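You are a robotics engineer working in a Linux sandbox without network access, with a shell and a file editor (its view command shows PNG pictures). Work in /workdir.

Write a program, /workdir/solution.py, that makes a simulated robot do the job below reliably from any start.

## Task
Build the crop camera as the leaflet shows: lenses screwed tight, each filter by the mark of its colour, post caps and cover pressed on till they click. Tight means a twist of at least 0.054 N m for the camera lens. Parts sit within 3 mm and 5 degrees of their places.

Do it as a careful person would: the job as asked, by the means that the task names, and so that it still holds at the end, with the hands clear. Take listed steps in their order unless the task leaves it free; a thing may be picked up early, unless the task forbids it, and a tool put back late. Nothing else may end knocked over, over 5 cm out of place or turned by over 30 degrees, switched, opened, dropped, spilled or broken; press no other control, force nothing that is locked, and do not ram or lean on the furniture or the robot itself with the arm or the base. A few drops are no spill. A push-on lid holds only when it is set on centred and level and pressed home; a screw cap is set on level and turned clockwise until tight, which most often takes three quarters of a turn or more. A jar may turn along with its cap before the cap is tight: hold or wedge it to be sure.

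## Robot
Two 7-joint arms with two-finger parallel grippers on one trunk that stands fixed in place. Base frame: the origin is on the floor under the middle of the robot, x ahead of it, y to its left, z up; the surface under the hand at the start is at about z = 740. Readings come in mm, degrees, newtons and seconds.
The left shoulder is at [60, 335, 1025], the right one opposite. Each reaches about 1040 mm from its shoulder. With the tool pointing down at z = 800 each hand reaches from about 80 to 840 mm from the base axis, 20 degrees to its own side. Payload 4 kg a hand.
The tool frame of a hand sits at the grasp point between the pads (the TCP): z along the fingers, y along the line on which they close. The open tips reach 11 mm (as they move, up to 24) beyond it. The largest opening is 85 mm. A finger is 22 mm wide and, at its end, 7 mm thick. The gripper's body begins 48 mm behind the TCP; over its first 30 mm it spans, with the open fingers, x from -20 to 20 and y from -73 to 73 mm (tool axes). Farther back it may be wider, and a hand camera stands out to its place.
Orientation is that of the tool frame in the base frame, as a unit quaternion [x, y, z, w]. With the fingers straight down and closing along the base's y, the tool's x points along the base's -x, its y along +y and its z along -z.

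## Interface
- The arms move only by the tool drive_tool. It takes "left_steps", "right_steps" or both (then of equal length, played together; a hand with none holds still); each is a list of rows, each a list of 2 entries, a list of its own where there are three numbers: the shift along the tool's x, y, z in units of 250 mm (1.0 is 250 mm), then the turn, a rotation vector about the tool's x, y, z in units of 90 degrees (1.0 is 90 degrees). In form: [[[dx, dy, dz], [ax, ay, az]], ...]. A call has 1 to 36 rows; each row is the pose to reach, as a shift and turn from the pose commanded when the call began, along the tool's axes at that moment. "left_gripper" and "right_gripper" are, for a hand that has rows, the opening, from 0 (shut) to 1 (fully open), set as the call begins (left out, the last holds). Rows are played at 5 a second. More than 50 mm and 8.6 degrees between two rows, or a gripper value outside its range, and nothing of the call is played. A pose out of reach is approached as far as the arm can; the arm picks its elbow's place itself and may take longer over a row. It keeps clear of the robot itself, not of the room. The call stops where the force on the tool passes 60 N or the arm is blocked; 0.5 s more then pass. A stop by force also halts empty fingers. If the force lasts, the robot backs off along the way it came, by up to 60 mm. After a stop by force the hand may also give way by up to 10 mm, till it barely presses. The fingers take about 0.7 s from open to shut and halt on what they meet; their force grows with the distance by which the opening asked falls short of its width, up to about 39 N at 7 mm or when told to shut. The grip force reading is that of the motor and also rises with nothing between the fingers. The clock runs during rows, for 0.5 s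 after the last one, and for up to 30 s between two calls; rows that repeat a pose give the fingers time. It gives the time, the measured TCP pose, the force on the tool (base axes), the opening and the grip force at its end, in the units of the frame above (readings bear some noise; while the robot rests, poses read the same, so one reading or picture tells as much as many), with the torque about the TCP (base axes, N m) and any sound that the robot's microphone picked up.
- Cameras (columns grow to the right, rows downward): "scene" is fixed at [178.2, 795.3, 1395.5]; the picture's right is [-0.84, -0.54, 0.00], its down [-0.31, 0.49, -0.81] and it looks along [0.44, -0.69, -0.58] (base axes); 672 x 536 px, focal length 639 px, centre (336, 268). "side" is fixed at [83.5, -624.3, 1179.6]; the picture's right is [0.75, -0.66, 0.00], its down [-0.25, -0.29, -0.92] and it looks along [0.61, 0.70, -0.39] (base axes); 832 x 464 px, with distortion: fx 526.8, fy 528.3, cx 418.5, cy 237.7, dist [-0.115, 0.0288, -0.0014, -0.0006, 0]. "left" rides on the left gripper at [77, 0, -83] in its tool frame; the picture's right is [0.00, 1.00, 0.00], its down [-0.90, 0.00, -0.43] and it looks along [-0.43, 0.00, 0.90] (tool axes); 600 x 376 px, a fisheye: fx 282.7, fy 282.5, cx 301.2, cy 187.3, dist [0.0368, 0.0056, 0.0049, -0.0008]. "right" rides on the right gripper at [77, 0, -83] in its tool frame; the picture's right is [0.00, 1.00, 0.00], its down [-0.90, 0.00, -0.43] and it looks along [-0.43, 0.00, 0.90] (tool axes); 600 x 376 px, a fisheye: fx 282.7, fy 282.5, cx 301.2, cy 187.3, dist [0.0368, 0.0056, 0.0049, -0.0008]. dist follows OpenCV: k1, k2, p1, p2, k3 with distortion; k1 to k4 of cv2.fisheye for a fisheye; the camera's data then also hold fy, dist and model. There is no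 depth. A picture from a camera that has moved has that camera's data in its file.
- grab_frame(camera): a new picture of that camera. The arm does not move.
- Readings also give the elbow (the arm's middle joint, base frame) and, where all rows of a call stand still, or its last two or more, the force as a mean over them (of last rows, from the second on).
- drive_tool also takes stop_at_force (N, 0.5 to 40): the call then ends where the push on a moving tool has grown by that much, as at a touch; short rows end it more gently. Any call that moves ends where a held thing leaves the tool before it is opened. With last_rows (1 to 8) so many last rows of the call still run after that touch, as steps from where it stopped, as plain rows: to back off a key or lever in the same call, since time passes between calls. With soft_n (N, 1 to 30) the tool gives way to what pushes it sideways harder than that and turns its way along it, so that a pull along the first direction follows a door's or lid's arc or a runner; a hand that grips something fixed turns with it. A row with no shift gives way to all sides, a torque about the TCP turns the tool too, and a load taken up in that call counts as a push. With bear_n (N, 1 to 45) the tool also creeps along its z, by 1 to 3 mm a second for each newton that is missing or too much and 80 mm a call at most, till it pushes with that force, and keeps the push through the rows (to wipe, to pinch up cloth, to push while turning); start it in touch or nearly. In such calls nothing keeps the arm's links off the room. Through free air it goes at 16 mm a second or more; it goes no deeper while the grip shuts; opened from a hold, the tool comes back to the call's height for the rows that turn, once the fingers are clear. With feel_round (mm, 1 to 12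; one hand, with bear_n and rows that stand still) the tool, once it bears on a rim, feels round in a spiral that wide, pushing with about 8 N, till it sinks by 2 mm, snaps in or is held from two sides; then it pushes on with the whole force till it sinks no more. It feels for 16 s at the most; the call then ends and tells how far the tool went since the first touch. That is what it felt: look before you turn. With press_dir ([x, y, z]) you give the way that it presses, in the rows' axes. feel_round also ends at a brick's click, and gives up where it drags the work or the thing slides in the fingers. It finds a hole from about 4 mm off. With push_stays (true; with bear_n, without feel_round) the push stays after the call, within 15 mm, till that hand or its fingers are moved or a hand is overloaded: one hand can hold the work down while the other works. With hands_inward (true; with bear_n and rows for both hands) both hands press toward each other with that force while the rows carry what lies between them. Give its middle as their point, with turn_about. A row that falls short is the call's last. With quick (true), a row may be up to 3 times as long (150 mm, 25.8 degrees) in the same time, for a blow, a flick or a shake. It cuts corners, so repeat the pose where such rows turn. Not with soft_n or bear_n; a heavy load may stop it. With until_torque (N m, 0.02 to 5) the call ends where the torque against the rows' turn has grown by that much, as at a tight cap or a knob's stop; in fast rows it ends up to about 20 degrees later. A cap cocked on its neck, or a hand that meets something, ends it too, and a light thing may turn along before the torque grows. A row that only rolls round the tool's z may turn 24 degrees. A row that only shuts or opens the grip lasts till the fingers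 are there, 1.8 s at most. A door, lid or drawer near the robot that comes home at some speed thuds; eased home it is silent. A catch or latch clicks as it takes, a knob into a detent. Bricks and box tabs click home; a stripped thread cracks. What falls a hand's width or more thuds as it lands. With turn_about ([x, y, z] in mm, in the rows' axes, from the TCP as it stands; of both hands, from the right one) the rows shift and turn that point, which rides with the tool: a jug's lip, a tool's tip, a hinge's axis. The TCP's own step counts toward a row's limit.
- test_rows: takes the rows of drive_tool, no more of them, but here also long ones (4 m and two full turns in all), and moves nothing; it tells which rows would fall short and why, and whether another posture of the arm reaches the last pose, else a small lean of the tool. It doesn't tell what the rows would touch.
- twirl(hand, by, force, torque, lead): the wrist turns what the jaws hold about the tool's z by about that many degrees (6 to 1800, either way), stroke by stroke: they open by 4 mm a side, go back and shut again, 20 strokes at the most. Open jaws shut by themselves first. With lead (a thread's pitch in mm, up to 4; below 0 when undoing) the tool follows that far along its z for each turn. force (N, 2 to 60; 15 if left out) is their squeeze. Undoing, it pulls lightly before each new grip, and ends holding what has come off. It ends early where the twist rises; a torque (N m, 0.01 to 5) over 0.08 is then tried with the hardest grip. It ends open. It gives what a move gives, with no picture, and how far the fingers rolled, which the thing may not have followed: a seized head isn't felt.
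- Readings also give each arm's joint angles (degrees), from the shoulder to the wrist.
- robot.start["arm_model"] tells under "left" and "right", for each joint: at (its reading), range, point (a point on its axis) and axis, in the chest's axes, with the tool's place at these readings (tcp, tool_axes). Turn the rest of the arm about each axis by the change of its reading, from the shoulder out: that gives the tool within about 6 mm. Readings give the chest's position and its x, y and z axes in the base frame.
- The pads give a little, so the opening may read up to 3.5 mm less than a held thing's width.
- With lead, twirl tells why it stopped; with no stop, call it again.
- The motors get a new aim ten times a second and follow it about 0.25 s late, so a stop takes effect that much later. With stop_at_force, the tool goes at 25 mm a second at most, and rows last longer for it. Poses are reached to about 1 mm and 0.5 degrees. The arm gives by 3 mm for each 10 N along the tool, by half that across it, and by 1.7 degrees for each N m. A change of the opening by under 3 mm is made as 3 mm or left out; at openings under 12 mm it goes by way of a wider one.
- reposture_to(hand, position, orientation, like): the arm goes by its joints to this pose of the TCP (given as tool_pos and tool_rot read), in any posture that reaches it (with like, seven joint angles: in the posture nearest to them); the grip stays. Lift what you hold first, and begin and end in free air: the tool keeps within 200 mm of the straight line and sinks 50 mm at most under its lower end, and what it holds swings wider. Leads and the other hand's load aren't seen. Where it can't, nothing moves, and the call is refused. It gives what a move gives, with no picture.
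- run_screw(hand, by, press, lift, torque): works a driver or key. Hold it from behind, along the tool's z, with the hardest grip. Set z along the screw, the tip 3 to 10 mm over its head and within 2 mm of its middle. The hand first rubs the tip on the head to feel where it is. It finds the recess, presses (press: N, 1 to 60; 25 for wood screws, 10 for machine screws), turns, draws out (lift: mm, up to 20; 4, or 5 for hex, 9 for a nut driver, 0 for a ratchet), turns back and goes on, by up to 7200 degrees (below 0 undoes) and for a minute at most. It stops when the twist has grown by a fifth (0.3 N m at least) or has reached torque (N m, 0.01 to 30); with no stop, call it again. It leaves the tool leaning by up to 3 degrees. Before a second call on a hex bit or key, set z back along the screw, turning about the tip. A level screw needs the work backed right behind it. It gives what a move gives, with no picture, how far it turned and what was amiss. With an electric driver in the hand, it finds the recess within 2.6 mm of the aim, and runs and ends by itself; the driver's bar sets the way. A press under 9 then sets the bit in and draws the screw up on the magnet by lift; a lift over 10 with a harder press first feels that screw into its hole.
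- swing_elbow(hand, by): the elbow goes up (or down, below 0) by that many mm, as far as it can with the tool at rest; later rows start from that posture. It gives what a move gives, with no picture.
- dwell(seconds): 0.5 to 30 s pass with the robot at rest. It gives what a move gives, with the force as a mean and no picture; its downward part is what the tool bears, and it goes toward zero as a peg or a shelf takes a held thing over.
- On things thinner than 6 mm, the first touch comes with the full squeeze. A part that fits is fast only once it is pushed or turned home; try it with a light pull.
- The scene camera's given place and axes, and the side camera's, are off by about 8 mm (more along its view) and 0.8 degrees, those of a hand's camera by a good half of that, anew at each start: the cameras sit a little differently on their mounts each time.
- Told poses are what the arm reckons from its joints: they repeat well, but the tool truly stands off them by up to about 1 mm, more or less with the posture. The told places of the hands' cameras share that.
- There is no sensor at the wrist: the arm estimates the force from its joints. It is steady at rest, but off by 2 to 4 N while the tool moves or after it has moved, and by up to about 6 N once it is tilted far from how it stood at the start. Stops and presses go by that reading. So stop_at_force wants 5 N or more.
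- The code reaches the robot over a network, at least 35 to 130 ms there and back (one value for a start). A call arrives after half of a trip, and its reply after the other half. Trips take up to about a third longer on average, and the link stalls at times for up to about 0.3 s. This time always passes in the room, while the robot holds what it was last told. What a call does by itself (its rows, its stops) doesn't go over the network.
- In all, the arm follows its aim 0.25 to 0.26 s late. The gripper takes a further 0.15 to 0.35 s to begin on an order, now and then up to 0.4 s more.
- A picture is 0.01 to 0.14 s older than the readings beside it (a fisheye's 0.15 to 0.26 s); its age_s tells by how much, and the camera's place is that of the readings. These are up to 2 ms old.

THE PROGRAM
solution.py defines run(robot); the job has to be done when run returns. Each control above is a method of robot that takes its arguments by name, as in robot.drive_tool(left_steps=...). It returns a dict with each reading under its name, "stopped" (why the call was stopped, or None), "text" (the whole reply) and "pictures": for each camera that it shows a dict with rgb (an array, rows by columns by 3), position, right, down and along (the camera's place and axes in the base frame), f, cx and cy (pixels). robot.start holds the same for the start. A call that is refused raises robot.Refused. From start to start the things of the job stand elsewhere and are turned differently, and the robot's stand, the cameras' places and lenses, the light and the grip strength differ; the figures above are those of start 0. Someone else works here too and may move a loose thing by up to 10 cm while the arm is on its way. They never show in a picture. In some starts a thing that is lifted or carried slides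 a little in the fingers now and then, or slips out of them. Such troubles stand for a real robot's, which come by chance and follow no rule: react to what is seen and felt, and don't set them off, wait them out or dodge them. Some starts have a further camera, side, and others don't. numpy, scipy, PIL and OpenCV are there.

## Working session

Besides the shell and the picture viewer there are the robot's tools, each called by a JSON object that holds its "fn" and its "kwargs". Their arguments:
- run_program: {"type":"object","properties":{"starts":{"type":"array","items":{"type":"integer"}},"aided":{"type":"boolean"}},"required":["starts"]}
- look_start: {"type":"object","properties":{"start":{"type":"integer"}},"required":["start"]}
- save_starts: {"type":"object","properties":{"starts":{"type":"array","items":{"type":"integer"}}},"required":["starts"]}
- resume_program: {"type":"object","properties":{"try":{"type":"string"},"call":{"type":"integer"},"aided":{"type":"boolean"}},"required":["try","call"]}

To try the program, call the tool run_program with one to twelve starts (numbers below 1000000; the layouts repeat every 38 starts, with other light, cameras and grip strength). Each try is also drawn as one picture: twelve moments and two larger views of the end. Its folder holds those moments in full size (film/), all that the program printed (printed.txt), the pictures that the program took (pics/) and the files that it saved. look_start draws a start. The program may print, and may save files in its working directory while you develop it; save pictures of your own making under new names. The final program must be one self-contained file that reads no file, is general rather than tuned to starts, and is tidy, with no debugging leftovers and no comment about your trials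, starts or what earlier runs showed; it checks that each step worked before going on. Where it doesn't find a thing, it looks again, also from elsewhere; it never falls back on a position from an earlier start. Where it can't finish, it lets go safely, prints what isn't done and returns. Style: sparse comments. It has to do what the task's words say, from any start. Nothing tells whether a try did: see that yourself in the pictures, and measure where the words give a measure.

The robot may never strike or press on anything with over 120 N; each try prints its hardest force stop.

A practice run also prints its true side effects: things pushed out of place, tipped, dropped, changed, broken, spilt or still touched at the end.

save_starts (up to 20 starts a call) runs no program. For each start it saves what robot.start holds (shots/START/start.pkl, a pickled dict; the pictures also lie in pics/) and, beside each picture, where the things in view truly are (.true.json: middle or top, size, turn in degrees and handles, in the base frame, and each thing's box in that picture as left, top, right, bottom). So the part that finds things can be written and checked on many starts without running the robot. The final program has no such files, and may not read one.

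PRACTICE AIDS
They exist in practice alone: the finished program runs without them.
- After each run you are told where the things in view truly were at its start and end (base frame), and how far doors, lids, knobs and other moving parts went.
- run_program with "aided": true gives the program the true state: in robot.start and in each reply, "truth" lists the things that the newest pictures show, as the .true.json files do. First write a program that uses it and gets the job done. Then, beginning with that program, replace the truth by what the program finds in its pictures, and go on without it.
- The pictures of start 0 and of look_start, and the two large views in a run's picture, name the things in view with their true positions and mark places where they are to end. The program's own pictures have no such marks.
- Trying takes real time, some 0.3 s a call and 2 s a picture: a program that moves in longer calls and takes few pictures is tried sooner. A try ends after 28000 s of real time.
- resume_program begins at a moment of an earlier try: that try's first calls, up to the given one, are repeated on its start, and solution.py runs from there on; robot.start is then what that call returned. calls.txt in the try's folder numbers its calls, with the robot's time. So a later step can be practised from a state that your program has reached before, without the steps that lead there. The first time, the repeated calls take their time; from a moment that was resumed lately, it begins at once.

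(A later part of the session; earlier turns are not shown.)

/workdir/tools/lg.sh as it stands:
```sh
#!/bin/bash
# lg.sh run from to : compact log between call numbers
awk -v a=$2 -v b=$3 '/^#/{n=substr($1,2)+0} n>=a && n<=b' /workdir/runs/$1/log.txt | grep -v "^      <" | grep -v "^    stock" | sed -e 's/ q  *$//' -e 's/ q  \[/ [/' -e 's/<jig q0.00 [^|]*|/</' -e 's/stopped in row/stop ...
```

```bash
cd /workdir; for s in 0 4 15; do tail -1 runs/017_start$s/log.txt | cut -c1-1200; done; tools/lg.sh 017_start15 395 470 180 | grep -vE "work " 
```

```text
END sim 1140 real 1358 cpu 69 elbow 950 ['#34 TROUBLE the board is not in the fingers', '#43 TROUBLE the board is not where it was', '#234 TROUBLE left arm: stopped in row 4 (left hand): the torque grew by the amount asked; the commanded pose is now the measured one', '#285 UNSURE', '#293 TROUBLE left arm: stopped in row 2 (left hand): the torque grew by the amount asked; the commanded pose is now the measured one', '#350 TROUBLE the lens does not go in with this grip', '#367 TROUBLE the lens does not go in with this grip', '#383 TROUBLE the lens does not go in with this grip', '#400 TROUBLE the lens does not go in with this grip', '#431 TROUBLE the lens does not go in with this grip', '#447 TROUBLE the lens does not go in with this grip', '#464 TROUBLE the lens does not go in with this grip', '#480 TROUBLE the lens does not go in with this grip', '#496 TROUBLE the lens does not go in with this grip', '#527 TROUBLE the lens does not go in with this grip', '#576 TROUBLE left arm: stopped in row 2 (left hand): the torque grew by the amount asked; the commanded pose is now the measured one', '#585 TROUBLE left arm: stopped in row 2 (left hand): the torque grew by the amount asked; the
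END sim 773 real 857 cpu 78 elbow 972 ['#35 TROUBLE the board does not go in with this grip', '#150 TROUBLE the lens does not go in with this grip', '#193 TROUBLE left arm: stopped in row 12 (left hand): the torque grew by the amount asked; the commanded pose is now the measured one', '#232 TROUBLE the lens does not go in with this grip', '#248 TROUBLE the lens does not go in with this grip', '#264 TROUBLE the lens does not go in with this grip', '#281 TROUBLE the lens does not go in with this grip', '#313 TROUBLE the lens does not go in with this grip', '#329 TROUBLE the lens does not go in with this grip', '#346 TROUBLE the lens does not go in with this grip', '#363 TROUBLE the lens does not go in with this grip', '#380 TROUBLE the lens does not go in with this grip', '#411 TROUBLE the lens does not go in with this grip', '#427 TROUBLE the lens does not go in with this grip', '#443 TROUBLE the lens does not go in with this grip']
END sim 1251 real 1468 cpu 88 elbow 1083 ['#34 TROUBLE the board is not in the fingers', '#43 TROUBLE the board is not where it was', '#77 TROUBLE the lens mount does not go in with this grip', '#88 TROUBLE no way to take the lens mount', '#425 UNSURE', '#479 TROUBLE right arm: stopped in row 5 (right hand): the held thing left the tool; the commanded pose is now the measured one', '#494 TROUBLE the yellow filter does not go in with this grip', '#510 TROUBLE the yellow filter does not go in with this grip', '#526 TROUBLE the yellow filter does not go in with this grip', '#556 TROUBLE the yellow filter does not go in with this grip', '#572 TROUBLE the yellow filter does not go in with this grip', '#588 TROUBLE the yellow filter does not go in with this grip', '#604 TROUBLE the yellow filter does not go in with this grip', '#620 TROUBLE the yellow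 filter does not go in with this grip', '#652 TROUBLE the yellow filter does not go in with this grip', '#669 TROUBLE the yellow filter does not go in with this grip', '#685 TROUBLE the yellow filter does not go in with this grip']
#395 748s r take_lens/grip 1 [659.8,-8.0,809.6 yaw -51 tilt 0 roll 0] F -1,1,0 op 18.1   
#396 752s r attempt/spin 12 [660.2,-7.8,808.7 yaw 54 tilt 0 roll 0] F -2,1,0 op 18.1 q 43,70,54,44,-50,82,-136 e1165 T-0.17 
#397 753s r attempt/grip 1 [660.2,-7.8,808.8 yaw 54 tilt 0 roll 0] F -2,1,0 op 22.7   
#398 754s r attempt/move 1 [659.8,-9.0,819.9 yaw 54 tilt 0 roll 0] F -1,1,-0 op 22.7   
#399 759s r attempt/spin 12 [660.0,-8.1,820.6 yaw -51 tilt 0 roll -0] F -2,1,0 op 22.7 q 16,70,-47,40,44,81,85 e1173 T-0.11 
#400 760s r take_lens/move 1 [660.0,-8.3,820.7 yaw -51 tilt 0 roll 0] F -1,1,0 op 22.7   
#401 761s r take_lens/creep 4 [659.6,-8.5,809.0 yaw -51 tilt 0 roll -0] F -2,-0,1 op 22.7   
#402 775s r persist/attempt 0 [659.3,-8.0,808.7 yaw -121 tilt 0 roll -0] F -0,1,1 op 26.5  T-0.11 ['fingers rolled: 61.0', 'strokes: 3', 'stopped: the twist at the wrist rose to th
#403 776s r attempt/move 1 [658.6,-7.5,822.9 yaw -121 tilt 0 roll -0] F -1,-1,-1 op 26.7   
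    plan 0 4.80 left [402.0,-110.3,766.7 yaw -150 tilt 0 roll -0] 
#404 780s r park/travel 17 [379.2,-449.3,1000.7 yaw -169 tilt 0 roll 0] F -1,1,0 op 26.7 q -46,9,-29,106,5,65,25 e1440  
#405 785s l look_at/travel 19 [354.7,-140.4,794.7 yaw -150 tilt 15 roll 0] F 1,2,0 op 85.3 q 93,58,52,83,-34,56,-69 e1241  
#406 786s l travel/move 3 [353.1,-138.1,790.8 yaw -150 tilt 15 roll -0] F 0,-2,1 op 85.3   
    update <green filter q0.73 403.4,-109.9,745.9 t0 y37 | ERR 0.4,0.1,-0.1 t0 y147> S82
    plan 0 4.30 left [403.3,-110.0,766.7 yaw -150 tilt 0 roll -0] 
#408 788s l approach/travel 4 [403.5,-109.9,798.8 yaw -150 tilt 0 roll -0] F 0,1,-1 op 85.3 q 75,54,44,82,-40,60,-53 e1266  
    update <green filter q0.76 403.3,-110.0,745.9 t0 y36 | ERR 0.3,0.0,-0.1 t0 y147> S83
#410 790s l pick/move 5 [403.6,-109.5,788.6 yaw -150 tilt 0 roll -0] F 1,-0,0 op 34.8   
#411 792s l pick/creep 8 [403.3,-109.3,766.1 yaw -150 tilt 0 roll -0] F 0,0,1 op 34.8   
#412 793s l pick/grip 1 [403.0,-109.7,767.5 yaw -150 tilt 0 roll -0] F 0,0,0 op 24.8   
#413 795s l attempt/pick 7 [403.5,-109.5,804.8 yaw -150 tilt 0 roll -0] F 1,-0,-2 op 24.8   
    load <green filter q0.80 403.0,-110.2,782.9 t1 y61 | ERR -1.0,-0.2,-0.1 t0 y147> change -0.91,0.49,0.28 S84
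    goal 1.03 [660.2,107.8,812.9 yaw -122 tilt 0 roll 0] 
#415 798s l line_up/travel 11 [660.1,109.5,843.3 yaw -122 tilt 0 roll -0] F -0,-1,-1 op 24.8 q 38,61,49,57,-42,78,-56 e1225  
    load <green filter q0.62 659.9,108.3,821.2 t0 y91 | ERR -0.1,-0.7,-0.8 t1 y175> change -0.21,0.03,0.21 S85
#417 800s l line_up/move 4 [660.1,108.9,827.9 yaw -122 tilt 0 roll -0] F 1,2,1 op 24.8   
    load <green filter q0.63 659.8,107.6,805.6 t0 y82 | ERR -0.2,-1.4,-1.4 t1 y175> change -0.10,-0.00,0.18 S86
#419 802s l line_up/move 3 [661.1,108.3,825.7 yaw -122 tilt 1 roll -0] F -1,1,0 op 24.8   
#420 804s l set_in/creep 10 [660.9,108.7,820.9 yaw -122 tilt 1 roll -0] F 1,2,2 op 24.8   ['stop 6: force']
    down 7.64 
#421 813s l set_in/feel 3 [659.4,108.2,814.3 yaw -122 tilt 1 roll 1] F 1,0,1 op 24.8   ['the left tool went since the first touch: [-1.6, -0.3, -6.6]', 'stop 3: it sank and bears a
    felt -1.28,-0.13,1.04 
#422 814s l let_go/grip 1 [659.4,108.2,814.3 yaw -122 tilt 1 roll 1] F 1,0,1 op 32.1   
#423 816s l attempt/let_go 5 [659.2,108.7,859.3 yaw -122 tilt 1 roll 1] F -1,0,-1 op 32.1   
#424 818s l attempt/move 5 [659.2,108.7,859.0 yaw -122 tilt 1 roll 1] F -1,1,-1 op 85.3   
    check <green filter q0.68 659.3,106.9,790.7 t6 y-113 | ERR 0.3,-0.1,-1.3 t8 y173> -1.11,0.10,-0.29 S87
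    UNSURE 
    plan 0 3.63 left [570.7,-41.4,766.3 yaw 75 tilt 0 roll -0] 
#426 823s l look_at/travel 20 [592.3,23.1,824.1 yaw 90 tilt 14 roll 3] F -0,2,-0 op 85.3 q 28,51,9,71,-25,58,82 e1288  
#427 825s l look_at/travel 5 [585.3,14.3,789.5 yaw 75 tilt 15 roll -1] F 1,1,-2 op 85.3 q 25,53,4,73,-23,53,96 e1275  
#428 826s l travel/move 3 [585.5,13.4,790.7 yaw 75 tilt 15 roll 0] F 1,1,-0 op 85.3   
    update <red filter q0.84 570.5,-40.3,745.5 t0 y67 | ERR -0.5,0.7,-0.5 t0 y-149> S88
    plan 0 3.62 left [570.4,-40.5,766.3 yaw 60 tilt 0 roll 0] 
#430 828s l approach/travel 6 [570.8,-40.8,799.1 yaw 60 tilt 1 roll -0] F 2,-2,-2 op 85.3 q 41,57,12,61,-10,63,90 e1253  
    update <red filter q0.87 570.4,-40.3,745.3 t0 y63 | ERR -0.6,0.7,-0.7 t0 y-149> S89
#432 830s l pick/move 5 [570.0,-40.8,788.5 yaw 60 tilt 1 roll 0] F 1,0,1 op 34.8   
#433 832s l pick/creep 8 [570.0,-40.5,766.0 yaw 60 tilt 1 roll 0] F -0,0,1 op 34.8   
#434 833s l pick/grip 1 [570.4,-41.1,766.2 yaw 60 tilt 1 roll 0] F 1,1,-1 op 24.8   
#435 835s l attempt/pick 7 [569.9,-40.8,804.3 yaw 60 tilt 1 roll 0] F 1,2,-1 op 24.8   
    load <red filter q0.69 570.3,-39.0,783.4 t0 y88 | ERR -0.7,1.0,-0.6 t0 y-149> change -1.05,0.51,0.00 S90
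    goal 1.02 [659.2,67.4,811.9 yaw 69 tilt 0 roll 0] 
#437 837s l line_up/travel 6 [659.7,66.6,842.9 yaw 69 tilt 0 roll 0] F 2,3,0 op 24.8 q 28,58,13,50,-11,73,93 e1247  
    load <red filter q0.69 659.7,68.4,821.9 t0 y165 | ERR -0.3,1.4,-0.1 t0 y-140> change -0.04,0.08,0.10 S91
#439 839s l line_up/move 4 [659.1,67.3,827.2 yaw 69 tilt 0 roll 0] F 2,1,-1 op 24.8   
    load <red filter q0.64 659.0,69.2,806.3 t0 y179 | ERR 0.0,1.2,-0.7 t0 y-139> change -0.06,0.05,-0.01 S92
#441 840s l line_up/move 3 [659.3,66.9,824.6 yaw 69 tilt 0 roll 0] F 1,1,0 op 24.8   
#442 842s l set_in/creep 10 [659.0,67.5,819.1 yaw 69 tilt 0 roll 0] F 1,2,2 op 24.8   ['stop 6: force']
    down 7.15 
#443 846s l set_in/feel 3 [659.0,67.0,810.8 yaw 69 tilt 0 roll -0] F -0,-0,-0 op 24.8   ['the left tool went since the first touch: [-0.4, -0.7, -8.2]', 'stop 3: it sank and bears 
    felt 0.02,-0.68,-1.15 
#444 846s l let_go/grip 1 [659.1,66.9,810.6 yaw 69 tilt 1 roll -0] F -0,-1,-0 op 32.1   
#445 848s l attempt/let_go 5 [659.2,66.9,855.9 yaw 69 tilt 1 roll -0] F 1,0,-0 op 32.1   
#446 850s l attempt/move 5 [659.2,66.9,855.6 yaw 69 tilt 1 roll -0] F 1,0,-0 op 85.3   
    check <red filter q0.78 659.0,68.1,789.8 t1 y37 | ERR -0.0,1.1,-1.2 t0 y-139> -0.02,-1.44,-1.24 S93
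    plan 0 4.18 right [592.2,-211.2,766.5 yaw -165 tilt 0 roll -0] 
#448 855s l park/travel 15 [379.5,449.6,999.5 yaw 113 tilt 0 roll -0] F 2,1,-0 op 85.3 q 6,8,30,108,-4,65,93 e1441  
#449 858s r look_at/travel 12 [536.8,-225.3,790.2 yaw -165 tilt 15 roll 0] F -2,1,0 op 85.3 q 3,38,-13,113,26,17,-21 e1358  
    update <purple filter q0.68 592.4,-211.6,745.7 t0 y15 | ERR -0.6,0.4,-0.3 t0 y92> S94
    plan 0 3.68 right [592.3,-211.6,766.5 yaw -165 tilt 0 roll -0] 
#451 860s r approach/travel 4 [591.8,-211.9,798.8 yaw -165 tilt 0 roll 0] F -1,0,-0 op 85.3 q 5,48,-12,84,12,49,-7 e1310  
    update <purple filter q0.68 592.4,-211.6,745.6 t0 y17 | ERR -0.6,0.4,-0.4 t0 y92> S95
#453 862s r pick/move 5 [592.2,-212.3,788.0 yaw -165 tilt 0 roll 0] F -1,1,1 op 35.6   
#454 864s r pick/creep 8 [591.7,-212.1,766.2 yaw -165 tilt 0 roll 0] F -2,1,1 op 35.6   
#455 865s r pick/grip 1 [591.9,-212.1,766.5 yaw -165 tilt 0 roll 0] F -1,1,2 op 24.3   
#456 867s r attempt/pick 7 [592.1,-212.1,804.5 yaw -165 tilt 0 roll 0] F -0,1,0 op 24.3   
    load <purple filter q0.79 592.1,-211.9,783.4 t0 y30 | ERR -0.9,0.1,-0.6 t0 y92> change -0.56,-0.19,0.26 S96
    goal 1.61 [659.1,30.7,812.1 yaw -135 tilt 0 roll -0] 
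#458 870s r line_up/travel 9 [658.6,31.0,843.4 yaw -135 tilt 1 roll 0] F -1,-0,1 op 24.3 q 28,68,-17,28,16,85,10 e1180  
    load <purple filter q0.57 658.1,30.9,822.1 t0 y-153 | ERR -1.9,-0.1,-0.9 t1 y122> change -0.22,-0.08,0.19 S97
#460 872s r line_up/move 4 [658.6,29.8,827.3 yaw -135 tilt 0 roll 0] F -0,2,0 op 24.3   
    load <purple filter q0.63 658.1,29.6,805.9 t0 y96 | ERR -0.9,-0.4,-1.1 t1 y121> change -0.05,0.02,0.11 S98
#462 873s r line_up/move 3 [658.8,30.9,824.8 yaw -135 tilt 0 roll 0] F -1,2,1 op 24.3   
#463 875s r set_in/creep 10 [658.7,30.7,819.3 yaw -135 tilt 1 roll 0] F -1,2,0 op 24.3   ['stop 7: force']
    down 6.88 
#464 879s r set_in/feel 3 [659.6,29.2,811.1 yaw -135 tilt 0 roll 0] F -2,2,-0 op 24.3   ['the right tool went since the first touch: [0.8, -1.4, -8.2]', 'stop 3: it sank and bears 
    felt 0.79,-1.69,-1.32 
#465 880s r let_go/grip 1 [659.6,29.2,811.0 yaw -135 tilt 0 roll 0] F -2,1,-0 op 31.6   
#466 882s r attempt/let_go 5 [659.8,29.4,855.4 yaw -135 tilt 0 roll 0] F -1,2,-1 op 31.6   
#467 884s r attempt/move 5 [659.8,29.5,855.5 yaw -135 tilt 0 roll 0] F -1,3,-0 op 85.3   
    check <purple filter q0.79 659.2,29.2,788.6 t2 y46 | ERR -1.8,-0.8,-2.4 t0 y121> 0.88,-1.49,-2.36 S99
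    plan 0 3.06 right [491.5,-177.0,765.3 yaw 90 tilt 0 roll -0] 
#469 890s r look_at/travel 20 [492.0,-119.8,788.7 yaw 90 tilt 14 roll -0] F 0,2,0 op 85.3 q 46,47,20,92,-3,50,-119 e1311  
#470 891s r travel/move 3 [491.3,-119.9,790.4 yaw 90 tilt 15 roll 0] F 0,2,-0 op 85.3   
    update <yellow filter q0.83 491.9,-176.4,746.0 t0 y87 | ERR -1.1,0.6,-0.0 t0 y-175> S100
    plan 0 3.16 right [491.9,-176.5,765.2 yaw 90 tilt 0 roll -0] 
```

```bash
cd /workdir && tools/lg.sh 017_start15 477 530 170 | grep -vE "work " ; tools/lg.sh 017_start15 27 100 170 | grep -vE "work |look_around"
```

```text
#477 900s r attempt/pick 7 [491.3,-175.9,803.5 yaw 90 tilt 0 roll -0] F -0,1,2 op 24.8   
    load <yellow filter q0.64 491.5,-175.4,783.8 t0 y55 | ERR -0.5,0.6,-0.2 t0 y-175> change -0.42,-0.15,0.30 S102
    goal 1.01 [658.9,-7.8,810.7 yaw 100 tilt 0 roll -0] 
#479 901s r line_up/travel 9 [593.4,-71.9,827.2 yaw 96 tilt 0 roll 0] F -0,1,0 op 0.0 q 32,50,12,71,-10,60,-103 e1294  ['stop 5: the held thing left the tool']
    TROUBLE right arm: stop 5: the held thing left the tool; the commanded pose is now the measured one 
#480 903s r recover/grip 1 [593.4,-71.9,827.0 yaw 96 tilt 0 roll 0] F -1,1,-0 op 5.9   
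#481 904s r recover/move 4 [593.7,-71.8,868.1 yaw 96 tilt 1 roll -0] F 0,1,-1 op 5.9   
#482 905s r look_at/travel 4 [587.6,-11.8,879.5 yaw 96 tilt 15 roll -0] F -0,2,-1 op 85.3 q 44,57,19,49,-2,83,-116 e1255  
#484 909s r look_at/travel 16 [536.4,-87.6,879.8 yaw -164 tilt 15 roll -0] F -1,1,-0 op 85.3 q 22,32,-10,99,15,35,-25 e1383  
    plan 0 3.22 right [511.6,-34.1,765.3 yaw 165 tilt 0 roll -0] 
#486 912s r look_at/travel 7 [456.8,-19.4,790.9 yaw 165 tilt 15 roll -0] F -0,0,-0 op 85.3 q 53,41,10,103,13,29,-72 e1342  
    update <yellow filter q0.72 514.7,-35.7,746.0 t180 y-15 | ERR -0.3,0.3,-0.0 t180 y-166> S105
    plan 0 inf None None 
    plan 5 32.15 right [514.7,-35.7,766.7 yaw 165 tilt 0 roll -0] 
#488 915s r approach/travel 4 [514.7,-35.9,798.3 yaw 165 tilt 0 roll 0] F -1,2,0 op 85.3 q 30,47,-4,84,4,49,-51 e1313  
    update <yellow filter q0.66 514.6,-35.6,746.1 t180 y-60 | ERR -0.4,0.4,0.1 t180 y-166> S106
#490 917s r pick/move 5 [515.0,-35.8,788.9 yaw 165 tilt 0 roll 0] F -0,1,1 op 34.8   
#491 919s r pick/creep 8 [514.7,-35.7,766.8 yaw 165 tilt 0 roll 0] F -1,0,2 op 34.8   
#492 920s r pick/grip 1 [514.7,-35.7,766.9 yaw 165 tilt 0 roll 0] F -1,0,2 op 24.8   
#493 922s r attempt/pick 7 [515.0,-35.8,804.5 yaw 165 tilt 0 roll 0] F 0,-0,-1 op 24.8   
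    load <yellow filter q0.34 514.3,-35.5,783.8 t180 y88 | ERR -1.7,0.5,-0.2 t180 y-166> change -0.64,-0.10,-0.16 S107
    goal inf None 
    TROUBLE the yellow filter does not go in with this grip 
#495 924s r recover/move 4 [514.6,-36.1,844.8 yaw 165 tilt 0 roll 0] F -1,-0,-0 op 24.8   
    goal 30.01 [550.7,-30.2,766.7 yaw 165 tilt 0 roll 0] 
#496 925s r put_down/travel 5 [550.5,-29.9,787.1 yaw 165 tilt 0 roll 0] F -1,2,0 op 24.8 q 29,51,-4,76,4,52,-50 e1288  
    load <yellow filter q0.35 549.8,-29.5,766.4 t180 y125 | ERR -1.2,0.5,-0.6 t180 y-166> change -0.09,-0.12,0.04 S108
#498 926s r put_down/move 1 [550.7,-29.8,782.0 yaw 165 tilt 0 roll 0] F -0,2,1 op 24.8   
#499 928s r put_down/creep 8 [551.1,-29.7,766.8 yaw 165 tilt 0 roll 0] F 0,-0,2 op 24.8   ['stop 8: force']
#500 930s r let_go/grip 1 [550.4,-30.3,766.7 yaw 165 tilt 0 roll 0] F 0,-0,2 op 32.1   
#501 931s r put_down/let_go 5 [550.5,-30.2,811.7 yaw 165 tilt 0 roll 0] F -1,0,-0 op 32.1   
    plan 0 inf None None 
    plan 5 32.16 right [550.4,-29.3,766.9 yaw 105 tilt 0 roll -0] 
#502 936s r look_at/travel 12 [535.9,25.3,790.7 yaw 105 tilt 15 roll -0] F -1,0,0 op 84.8 q 52,58,19,63,-3,66,-114 e1243  
    update <yellow filter q0.84 550.0,-30.2,746.0 t180 y109 | ERR -1.0,-0.2,0.0 t180 y-166> S109
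    plan 0 inf None None 
    plan 5 32.16 right [550.0,-30.2,766.8 yaw 105 tilt 0 roll -0] 
#504 939s r approach/travel 4 [549.8,-30.0,799.1 yaw 105 tilt 1 roll -0] F -1,1,0 op 84.8 q 38,50,11,78,-10,53,-99 e1295  
    update <yellow filter q0.83 550.0,-30.2,746.1 t180 y133 | ERR -1.0,-0.2,0.1 t180 y-166> S110
#506 940s r pick/move 5 [549.7,-30.3,788.3 yaw 105 tilt 0 roll 0] F -1,1,0 op 35.6   
#507 943s r pick/creep 8 [549.7,-30.4,766.6 yaw 105 tilt 0 roll 0] F -1,0,2 op 35.6   
#508 944s r pick/grip 1 [549.7,-30.4,766.7 yaw 105 tilt 0 roll 0] F -2,0,2 op 24.8   
#509 946s r attempt/pick 7 [549.8,-30.5,804.8 yaw 105 tilt 0 roll 0] F -0,0,0 op 24.8   
    load <yellow filter q0.50 549.7,-30.1,784.1 t180 y27 | ERR -0.3,-0.1,0.1 t180 y-166> change -0.34,-0.11,0.07 S111
    goal inf None 
    TROUBLE the yellow filter does not go in with this grip 
#511 948s r recover/move 4 [550.1,-30.4,845.3 yaw 105 tilt 0 roll 0] F 0,1,1 op 24.8   
    goal 30.01 [550.1,-30.4,766.7 yaw 105 tilt 0 roll 0] 
#512 949s r put_down/travel 5 [550.2,-30.2,786.3 yaw 105 tilt 0 roll 0] F -1,0,1 op 24.8 q 37,51,11,77,-11,53,-98 e1287  
    load <yellow filter q0.53 550.1,-29.6,765.5 t180 y17 | ERR -0.9,0.4,-0.5 t180 y-166> change -0.14,-0.07,0.14 S112
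#514 950s r put_down/move 1 [549.6,-30.3,781.7 yaw 105 tilt 0 roll 0] F -1,1,2 op 24.8   
#515 952s r put_down/creep 8 [550.1,-30.2,766.5 yaw 105 tilt 0 roll 0] F -2,1,1 op 24.8   ['stop 8: force']
#516 954s r let_go/grip 1 [550.1,-30.1,766.5 yaw 105 tilt 0 roll 0] F -2,1,1 op 32.1   
#517 955s r put_down/let_go 5 [550.0,-30.2,811.3 yaw 105 tilt 0 roll 0] F -1,0,-0 op 32.1   
    plan 0 inf None None 
    plan 5 32.17 right [550.1,-29.6,766.4 yaw -150 tilt 0 roll -0] 
#518 960s r look_at/travel 17 [501.8,-58.0,790.3 yaw -150 tilt 15 roll -0] F -2,1,-0 op 84.8 q 24,40,-11,107,22,19,-22 e1349  
    update <yellow filter q0.82 550.5,-30.2,745.6 t180 y30 | ERR -0.5,-0.2,-0.4 t180 y-166> S113
    plan 0 inf None None 
    plan 5 32.17 right [550.6,-30.1,766.4 yaw -150 tilt 0 roll -0] 
#520 963s r approach/travel 4 [550.5,-30.0,797.8 yaw -150 tilt 0 roll -0] F -0,0,-0 op 84.8 q 27,51,-9,76,8,54,-7 e1292  
    update <yellow filter q0.53 550.5,-30.2,745.7 t180 y28 | ERR -0.5,-0.2,-0.3 t180 y-166> S114
#522 966s r pick/move 5 [550.3,-29.6,788.9 yaw -150 tilt 0 roll 0] F -0,1,1 op 35.1   
#523 968s r pick/creep 8 [549.9,-29.5,766.7 yaw -150 tilt 0 roll 0] F -0,2,1 op 35.1   
#524 969s r pick/grip 1 [549.9,-29.5,766.7 yaw -150 tilt 0 roll 0] F -0,2,1 op 24.0   
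#525 971s r attempt/pick 7 [550.3,-29.5,805.2 yaw -150 tilt 0 roll 0] F 1,1,0 op 24.0   
    load <yellow filter q0.38 549.5,-29.8,784.5 t180 y20 | ERR -1.5,0.2,0.5 t180 y-166> change -1.08,-0.12,-0.30 S115
    goal inf None 
    TROUBLE the yellow filter does not go in with this grip 
#527 973s r recover/move 4 [550.5,-29.7,844.8 yaw -150 tilt 0 roll 0] F -1,1,-1 op 24.0   
    goal 30.00 [550.8,-29.6,766.7 yaw -150 tilt 0 roll 0] 
#528 974s r put_down/travel 5 [550.7,-29.7,786.4 yaw -150 tilt 0 roll 0] F -0,1,-1 op 24.0 q 27,52,-8,76,8,53,-7 e1287  
    load <yellow filter q0.37 549.8,-30.0,765.7 t180 y30 | ERR -1.2,-0.0,-0.3 t180 y-166> change -0.01,-0.03,0.06 S116
#530 975s r put_down/move 1 [550.7,-29.3,780.4 yaw -150 tilt 0 roll 0] F 0,1,-1 op 24.0   
#27 66s l look_at/travel 18 [502.2,383.6,832.5 yaw 163 tilt 15 roll 0] F 2,-1,-1 op 85.3 q -19,29,-9,118,-8,20,36 e1393  
    update <board q0.66 558.2,366.2,749.0 t2 y163 | ERR -0.8,0.2,0.0 t2 y163> S12
    plan 0 3.44 left [557.6,366.2,766.6 yaw 163 tilt 2 roll -0] 
#29 68s l approach/travel 4 [556.8,366.1,797.7 yaw 163 tilt 2 roll -0] F 2,-2,0 op 85.3 q -3,41,2,97,-2,40,23 e1341  
    update <board q0.34 558.1,366.2,749.1 t2 y163 | ERR -0.9,0.2,0.1 t2 y163> S13
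#31 70s l pick/move 5 [557.4,366.0,788.3 yaw 163 tilt 2 roll -0] F -0,1,0 op 62.4   
#32 72s l pick/creep 8 [557.3,365.8,765.7 yaw 163 tilt 2 roll -0] F 2,-0,-1 op 62.4   
#33 73s l pick/grip 1 [557.9,366.2,768.9 yaw 163 tilt 2 roll -0] F 2,0,4 op 0.0   
#34 76s l pick/grip 1 [557.9,366.6,769.1 yaw 163 tilt 2 roll -0] F 1,-0,-1 op 62.4   
    TROUBLE the board is not in the fingers 
#35 77s l recover/grip 1 [557.9,366.6,769.1 yaw 163 tilt 2 roll -0] F 1,-0,-1 op 68.3   
#36 78s l recover/move 4 [557.3,366.2,806.9 yaw 163 tilt 2 roll -0] F 1,-1,-2 op 68.3   
    plan 0 3.11 left [557.4,366.2,766.7 yaw 163 tilt 2 roll -1] 
#37 80s l look_at/travel 4 [501.7,383.0,831.6 yaw 163 tilt 15 roll -0] F 2,-1,-1 op 85.3 q -18,29,-8,118,-8,20,35 e1393  
#38 81s l travel/move 3 [503.4,382.8,833.8 yaw 163 tilt 15 roll 0] F 2,-1,-0 op 85.3   
    update <board q0.11 559.9,369.3,746.1 t5 y166 | ERR 0.9,3.3,-2.9 t2 y163> S14
#40 82s l look_at/travel 4 [504.5,390.9,883.5 yaw 156 tilt 15 roll 0] F 1,-0,-1 op 85.3 q -24,24,-13,113,-8,32,43 e1409  
#42 86s l look_at/travel 16 [544.3,308.4,884.7 yaw -104 tilt 15 roll 0] F 1,0,0 op 85.3 q 33,35,33,97,-5,50,-78 e1366  
    TROUBLE the board is not where it was 
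#44 87s l recover/grip 1 [544.2,308.5,884.8 yaw -104 tilt 15 roll 0] F 0,0,1 op 85.3   
    plan 0 1.51 left [488.8,393.3,763.6 yaw 167 tilt 1 roll -0] 
#45 91s l look_at/travel 14 [433.1,407.6,833.4 yaw 166 tilt 15 roll 0] F 3,-2,1 op 85.3 q -33,25,-18,129,-0,14,31 e1408  
    update <board q0.69 489.2,393.1,747.6 t1 y167 | ERR -0.8,0.1,0.6 t1 y166> S17
    plan 0 1.60 left [488.9,393.2,763.7 yaw 167 tilt 1 roll -0] 
#47 93s l approach/travel 4 [488.4,393.4,795.0 yaw 166 tilt 1 roll 0] F -0,-1,1 op 85.3 q -13,37,-6,109,5,34,18 e1362  
    update <board q0.67 489.0,393.1,747.8 t1 y167 | ERR -1.0,0.1,0.8 t1 y166> S18
#49 94s l pick/move 5 [488.2,393.3,785.4 yaw 166 tilt 1 roll -0] F 1,1,1 op 62.4   
#50 97s l pick/creep 8 [488.4,392.9,763.1 yaw 166 tilt 1 roll -0] F 3,-2,1 op 62.4   
#51 98s l pick/grip 1 [488.4,392.8,763.6 yaw 166 tilt 1 roll -0] F 2,-0,1 op 43.2   
#52 100s l attempt/pick 7 [488.3,393.2,801.2 yaw 166 tilt 1 roll -0] F 1,0,-2 op 43.2   
    load <board q0.71 488.7,392.6,785.4 t1 y166 | ERR -0.3,-0.4,0.4 t1 y166> change 0.03,0.48,-0.07 S19
    goal 0.69 [659.3,49.8,786.3 yaw -90 tilt 0 roll 0] 
#54 104s l line_up/travel 16 [659.2,50.0,828.6 yaw -90 tilt 0 roll 0] F 1,-0,-1 op 43.2 q 34,61,24,50,-22,74,-104 e1229  
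    load <board q0.68 659.7,50.2,812.7 t0 y-90 | ERR 0.7,0.2,0.7 t0 y-90> change -0.06,0.01,0.09 S20
#56 106s l line_up/move 4 [659.2,51.3,812.7 yaw -90 tilt 0 roll 0] F 1,-1,2 op 43.2   
    load <board q0.71 659.7,51.5,796.9 t0 y-90 | ERR 0.7,-0.5,-0.1 t0 y-90> change -0.00,0.01,-0.04 S21
#58 107s l line_up/move 3 [659.4,51.2,810.5 yaw -90 tilt 0 roll 0] F 0,-1,0 op 43.2   
#59 111s l set_in/creep 16 [660.1,50.7,786.6 yaw -90 tilt 0 roll -0] F 0,-0,1 op 43.2   ['stop 16: force']
    down 0.26 
#60 112s l let_go/grip 1 [660.0,51.1,786.5 yaw -90 tilt 0 roll -0] F 2,-0,-1 op 58.3   
#61 114s l attempt/let_go 5 [659.6,51.1,831.8 yaw -90 tilt 0 roll 0] F 1,0,-1 op 58.3   
#62 116s l attempt/move 5 [659.7,51.1,831.7 yaw -90 tilt 0 roll 0] F 1,0,-1 op 85.3   
    check <board q0.62 659.7,51.0,771.0 t1 y-90 | ERR -0.3,-0.0,1.0 t0 y-90> -0.52,0.07,0.53 S22
#64 118s l look_at/travel 4 [660.3,-1.9,838.5 yaw -90 tilt 12 roll 0] F 0,-2,-1 op 85.3 q 37,74,29,16,-17,97,-119 e1135  
    marks [[1.0, 0.0, 0.0, 0.0], [0.0, 1.0, 0.0, 0.0], [0.0, 0.0, 1.0, 0.0], [0.0, 0.0, 0.0, 1.0]] (0, 1, 2, 3) 
    plan 0 4.17 left [771.1,409.0,767.0 yaw 94 tilt 3 roll -3] 
#66 124s l look_at/travel 20 [744.4,366.2,835.4 yaw 121 tilt 11 roll 5] F 1,-1,-1 op 85.3 q -10,66,-10,36,-2,80,66 e1200  
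#67 125s l look_at/travel 6 [761.4,439.3,834.4 yaw 91 tilt 15 roll 0] F -0,-0,1 op 85.3 q -16,79,-15,7,-0,97,101 e1109  
    update <lens mount q0.49 774.1,383.9,745.6 t10 y94 | ERR 0.1,-0.1,0.6 t0 y-86> S24
    plan 0 6.44 left [768.3,408.6,768.9 yaw 94 tilt 10 roll -10] 
#69 128s l approach/travel 5 [762.2,408.4,800.1 yaw 94 tilt 11 roll -11] F 2,-0,0 op 85.3 q -10,60,-8,54,8,55,89 e1233  
    update <lens mount q0.42 774.8,383.9,746.9 t24 y94 | ERR 0.8,-0.1,1.9 t0 y-86> S25
    plan 0 inf None None 
    plan 5 18.90 left [775.2,346.2,766.6 yaw 94 tilt 6 roll -6] 
#71 131s l approach/travel 5 [771.7,346.0,797.6 yaw 94 tilt 6 roll -6] F 2,0,1 op 85.3 q -4,65,-8,44,7,65,85 e1204  
    update <lens mount q0.36 774.9,383.4,747.4 t23 y94 | ERR 0.9,-0.6,2.4 t0 y-86> S26
#73 132s l pick/move 5 [772.8,346.0,788.1 yaw 94 tilt 6 roll -6] F 2,-2,-1 op 36.7   
#74 135s l pick/creep 8 [775.4,346.3,765.9 yaw 94 tilt 6 roll -6] F 1,-0,0 op 36.7   
#75 136s l pick/grip 1 [775.7,346.5,767.1 yaw 94 tilt 6 roll -6] F 2,-1,0 op 26.5   
#76 138s l attempt/pick 7 [771.2,345.8,803.9 yaw 94 tilt 6 roll -6] F 1,-1,-2 op 26.5   
    load <lens mount q0.60 770.5,383.1,783.0 t14 y94 | ERR -0.5,0.1,1.0 t0 y-86> change -0.48,-0.03,1.19 S27
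    goal inf None 
    TROUBLE the lens mount does not go in with this grip 
#78 139s l recover/move 4 [767.3,345.4,843.7 yaw 94 tilt 6 roll -6] F 2,1,-3 op 26.5   
    goal 2.23 [428.0,-19.2,769.3 yaw 34 tilt 6 roll -6] 
#79 143s l put_down/travel 16 [426.2,-18.3,786.6 yaw 34 tilt 6 roll -5] F 0,1,-2 op 26.5 q 30,44,-19,99,18,36,89 e1331  
#80 144s l travel/move 3 [428.8,-19.3,789.0 yaw 34 tilt 6 roll -6] F 1,-1,-3 op 26.5   
    load <lens mount q0.50 461.2,-0.1,767.0 t11 y34 | ERR 0.2,-0.1,0.0 t0 y-146> change -0.30,0.06,1.00 S28
#82 145s l put_down/move 1 [427.9,-18.2,785.3 yaw 34 tilt 9 roll -9] F 1,-1,1 op 26.5   
#83 148s l put_down/creep 8 [428.2,-19.1,767.7 yaw 33 tilt 9 roll -9] F 1,1,-1 op 26.5   ['stop 8: force']
#84 149s l let_go/grip 1 [427.4,-18.1,767.8 yaw 34 tilt 9 roll -9] F 1,0,1 op 32.4   
#85 151s l put_down/let_go 5 [424.1,-12.5,812.5 yaw 34 tilt 9 roll -9] F 0,-0,-2 op 32.4   
    plan 0 9.24 left [479.9,16.2,767.8 yaw -146 tilt 10 roll 10] 
    plan 5 9.03 left [479.9,16.2,767.8 yaw -146 tilt 10 roll 10] 
#86 156s l look_at/travel 20 [413.4,-26.9,832.7 yaw -174 tilt 13 roll -4] F 2,-0,-1 op 85.3 q 75,41,35,98,-14,43,-44 e1338  
#87 158s l look_at/travel 5 [411.8,-29.0,835.6 yaw -151 tilt 15 roll 0] F 0,-0,-1 op 85.3 q 81,44,43,97,-20,46,-63 e1323  
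    update <red filter q0.81 571.7,-40.9,745.8 t0 y61 | ERR 0.7,0.1,-0.2 t0 y-149> S29
    update <post cap q0.78 459.2,115.2,747.0 t0 y7 | ERR 0.2,0.2,-0.0 t0 y-99> S29
    update <lens mount q0.61 460.1,-1.2,741.6 t8 y34 | ERR -0.9,-1.2,-3.4 t0 y-146> S29
    plan 0 inf None None 
    plan 5 inf None None 
    TROUBLE no way to take the lens mount 
#89 160s l recover/grip 1 [411.9,-29.0,835.6 yaw -151 tilt 15 roll 0] F 0,-0,-1 op 85.3   
#90 162s l recover/move 4 [411.7,-28.6,876.4 yaw -151 tilt 15 roll 0] F 2,0,-1 op 85.3   
#98 180s l park/travel 13 [378.8,449.7,1000.8 yaw -138 tilt 0 roll 0] F 2,-1,2 op 85.3 q 24,9,52,109,-8,66,-11 e1439  
```

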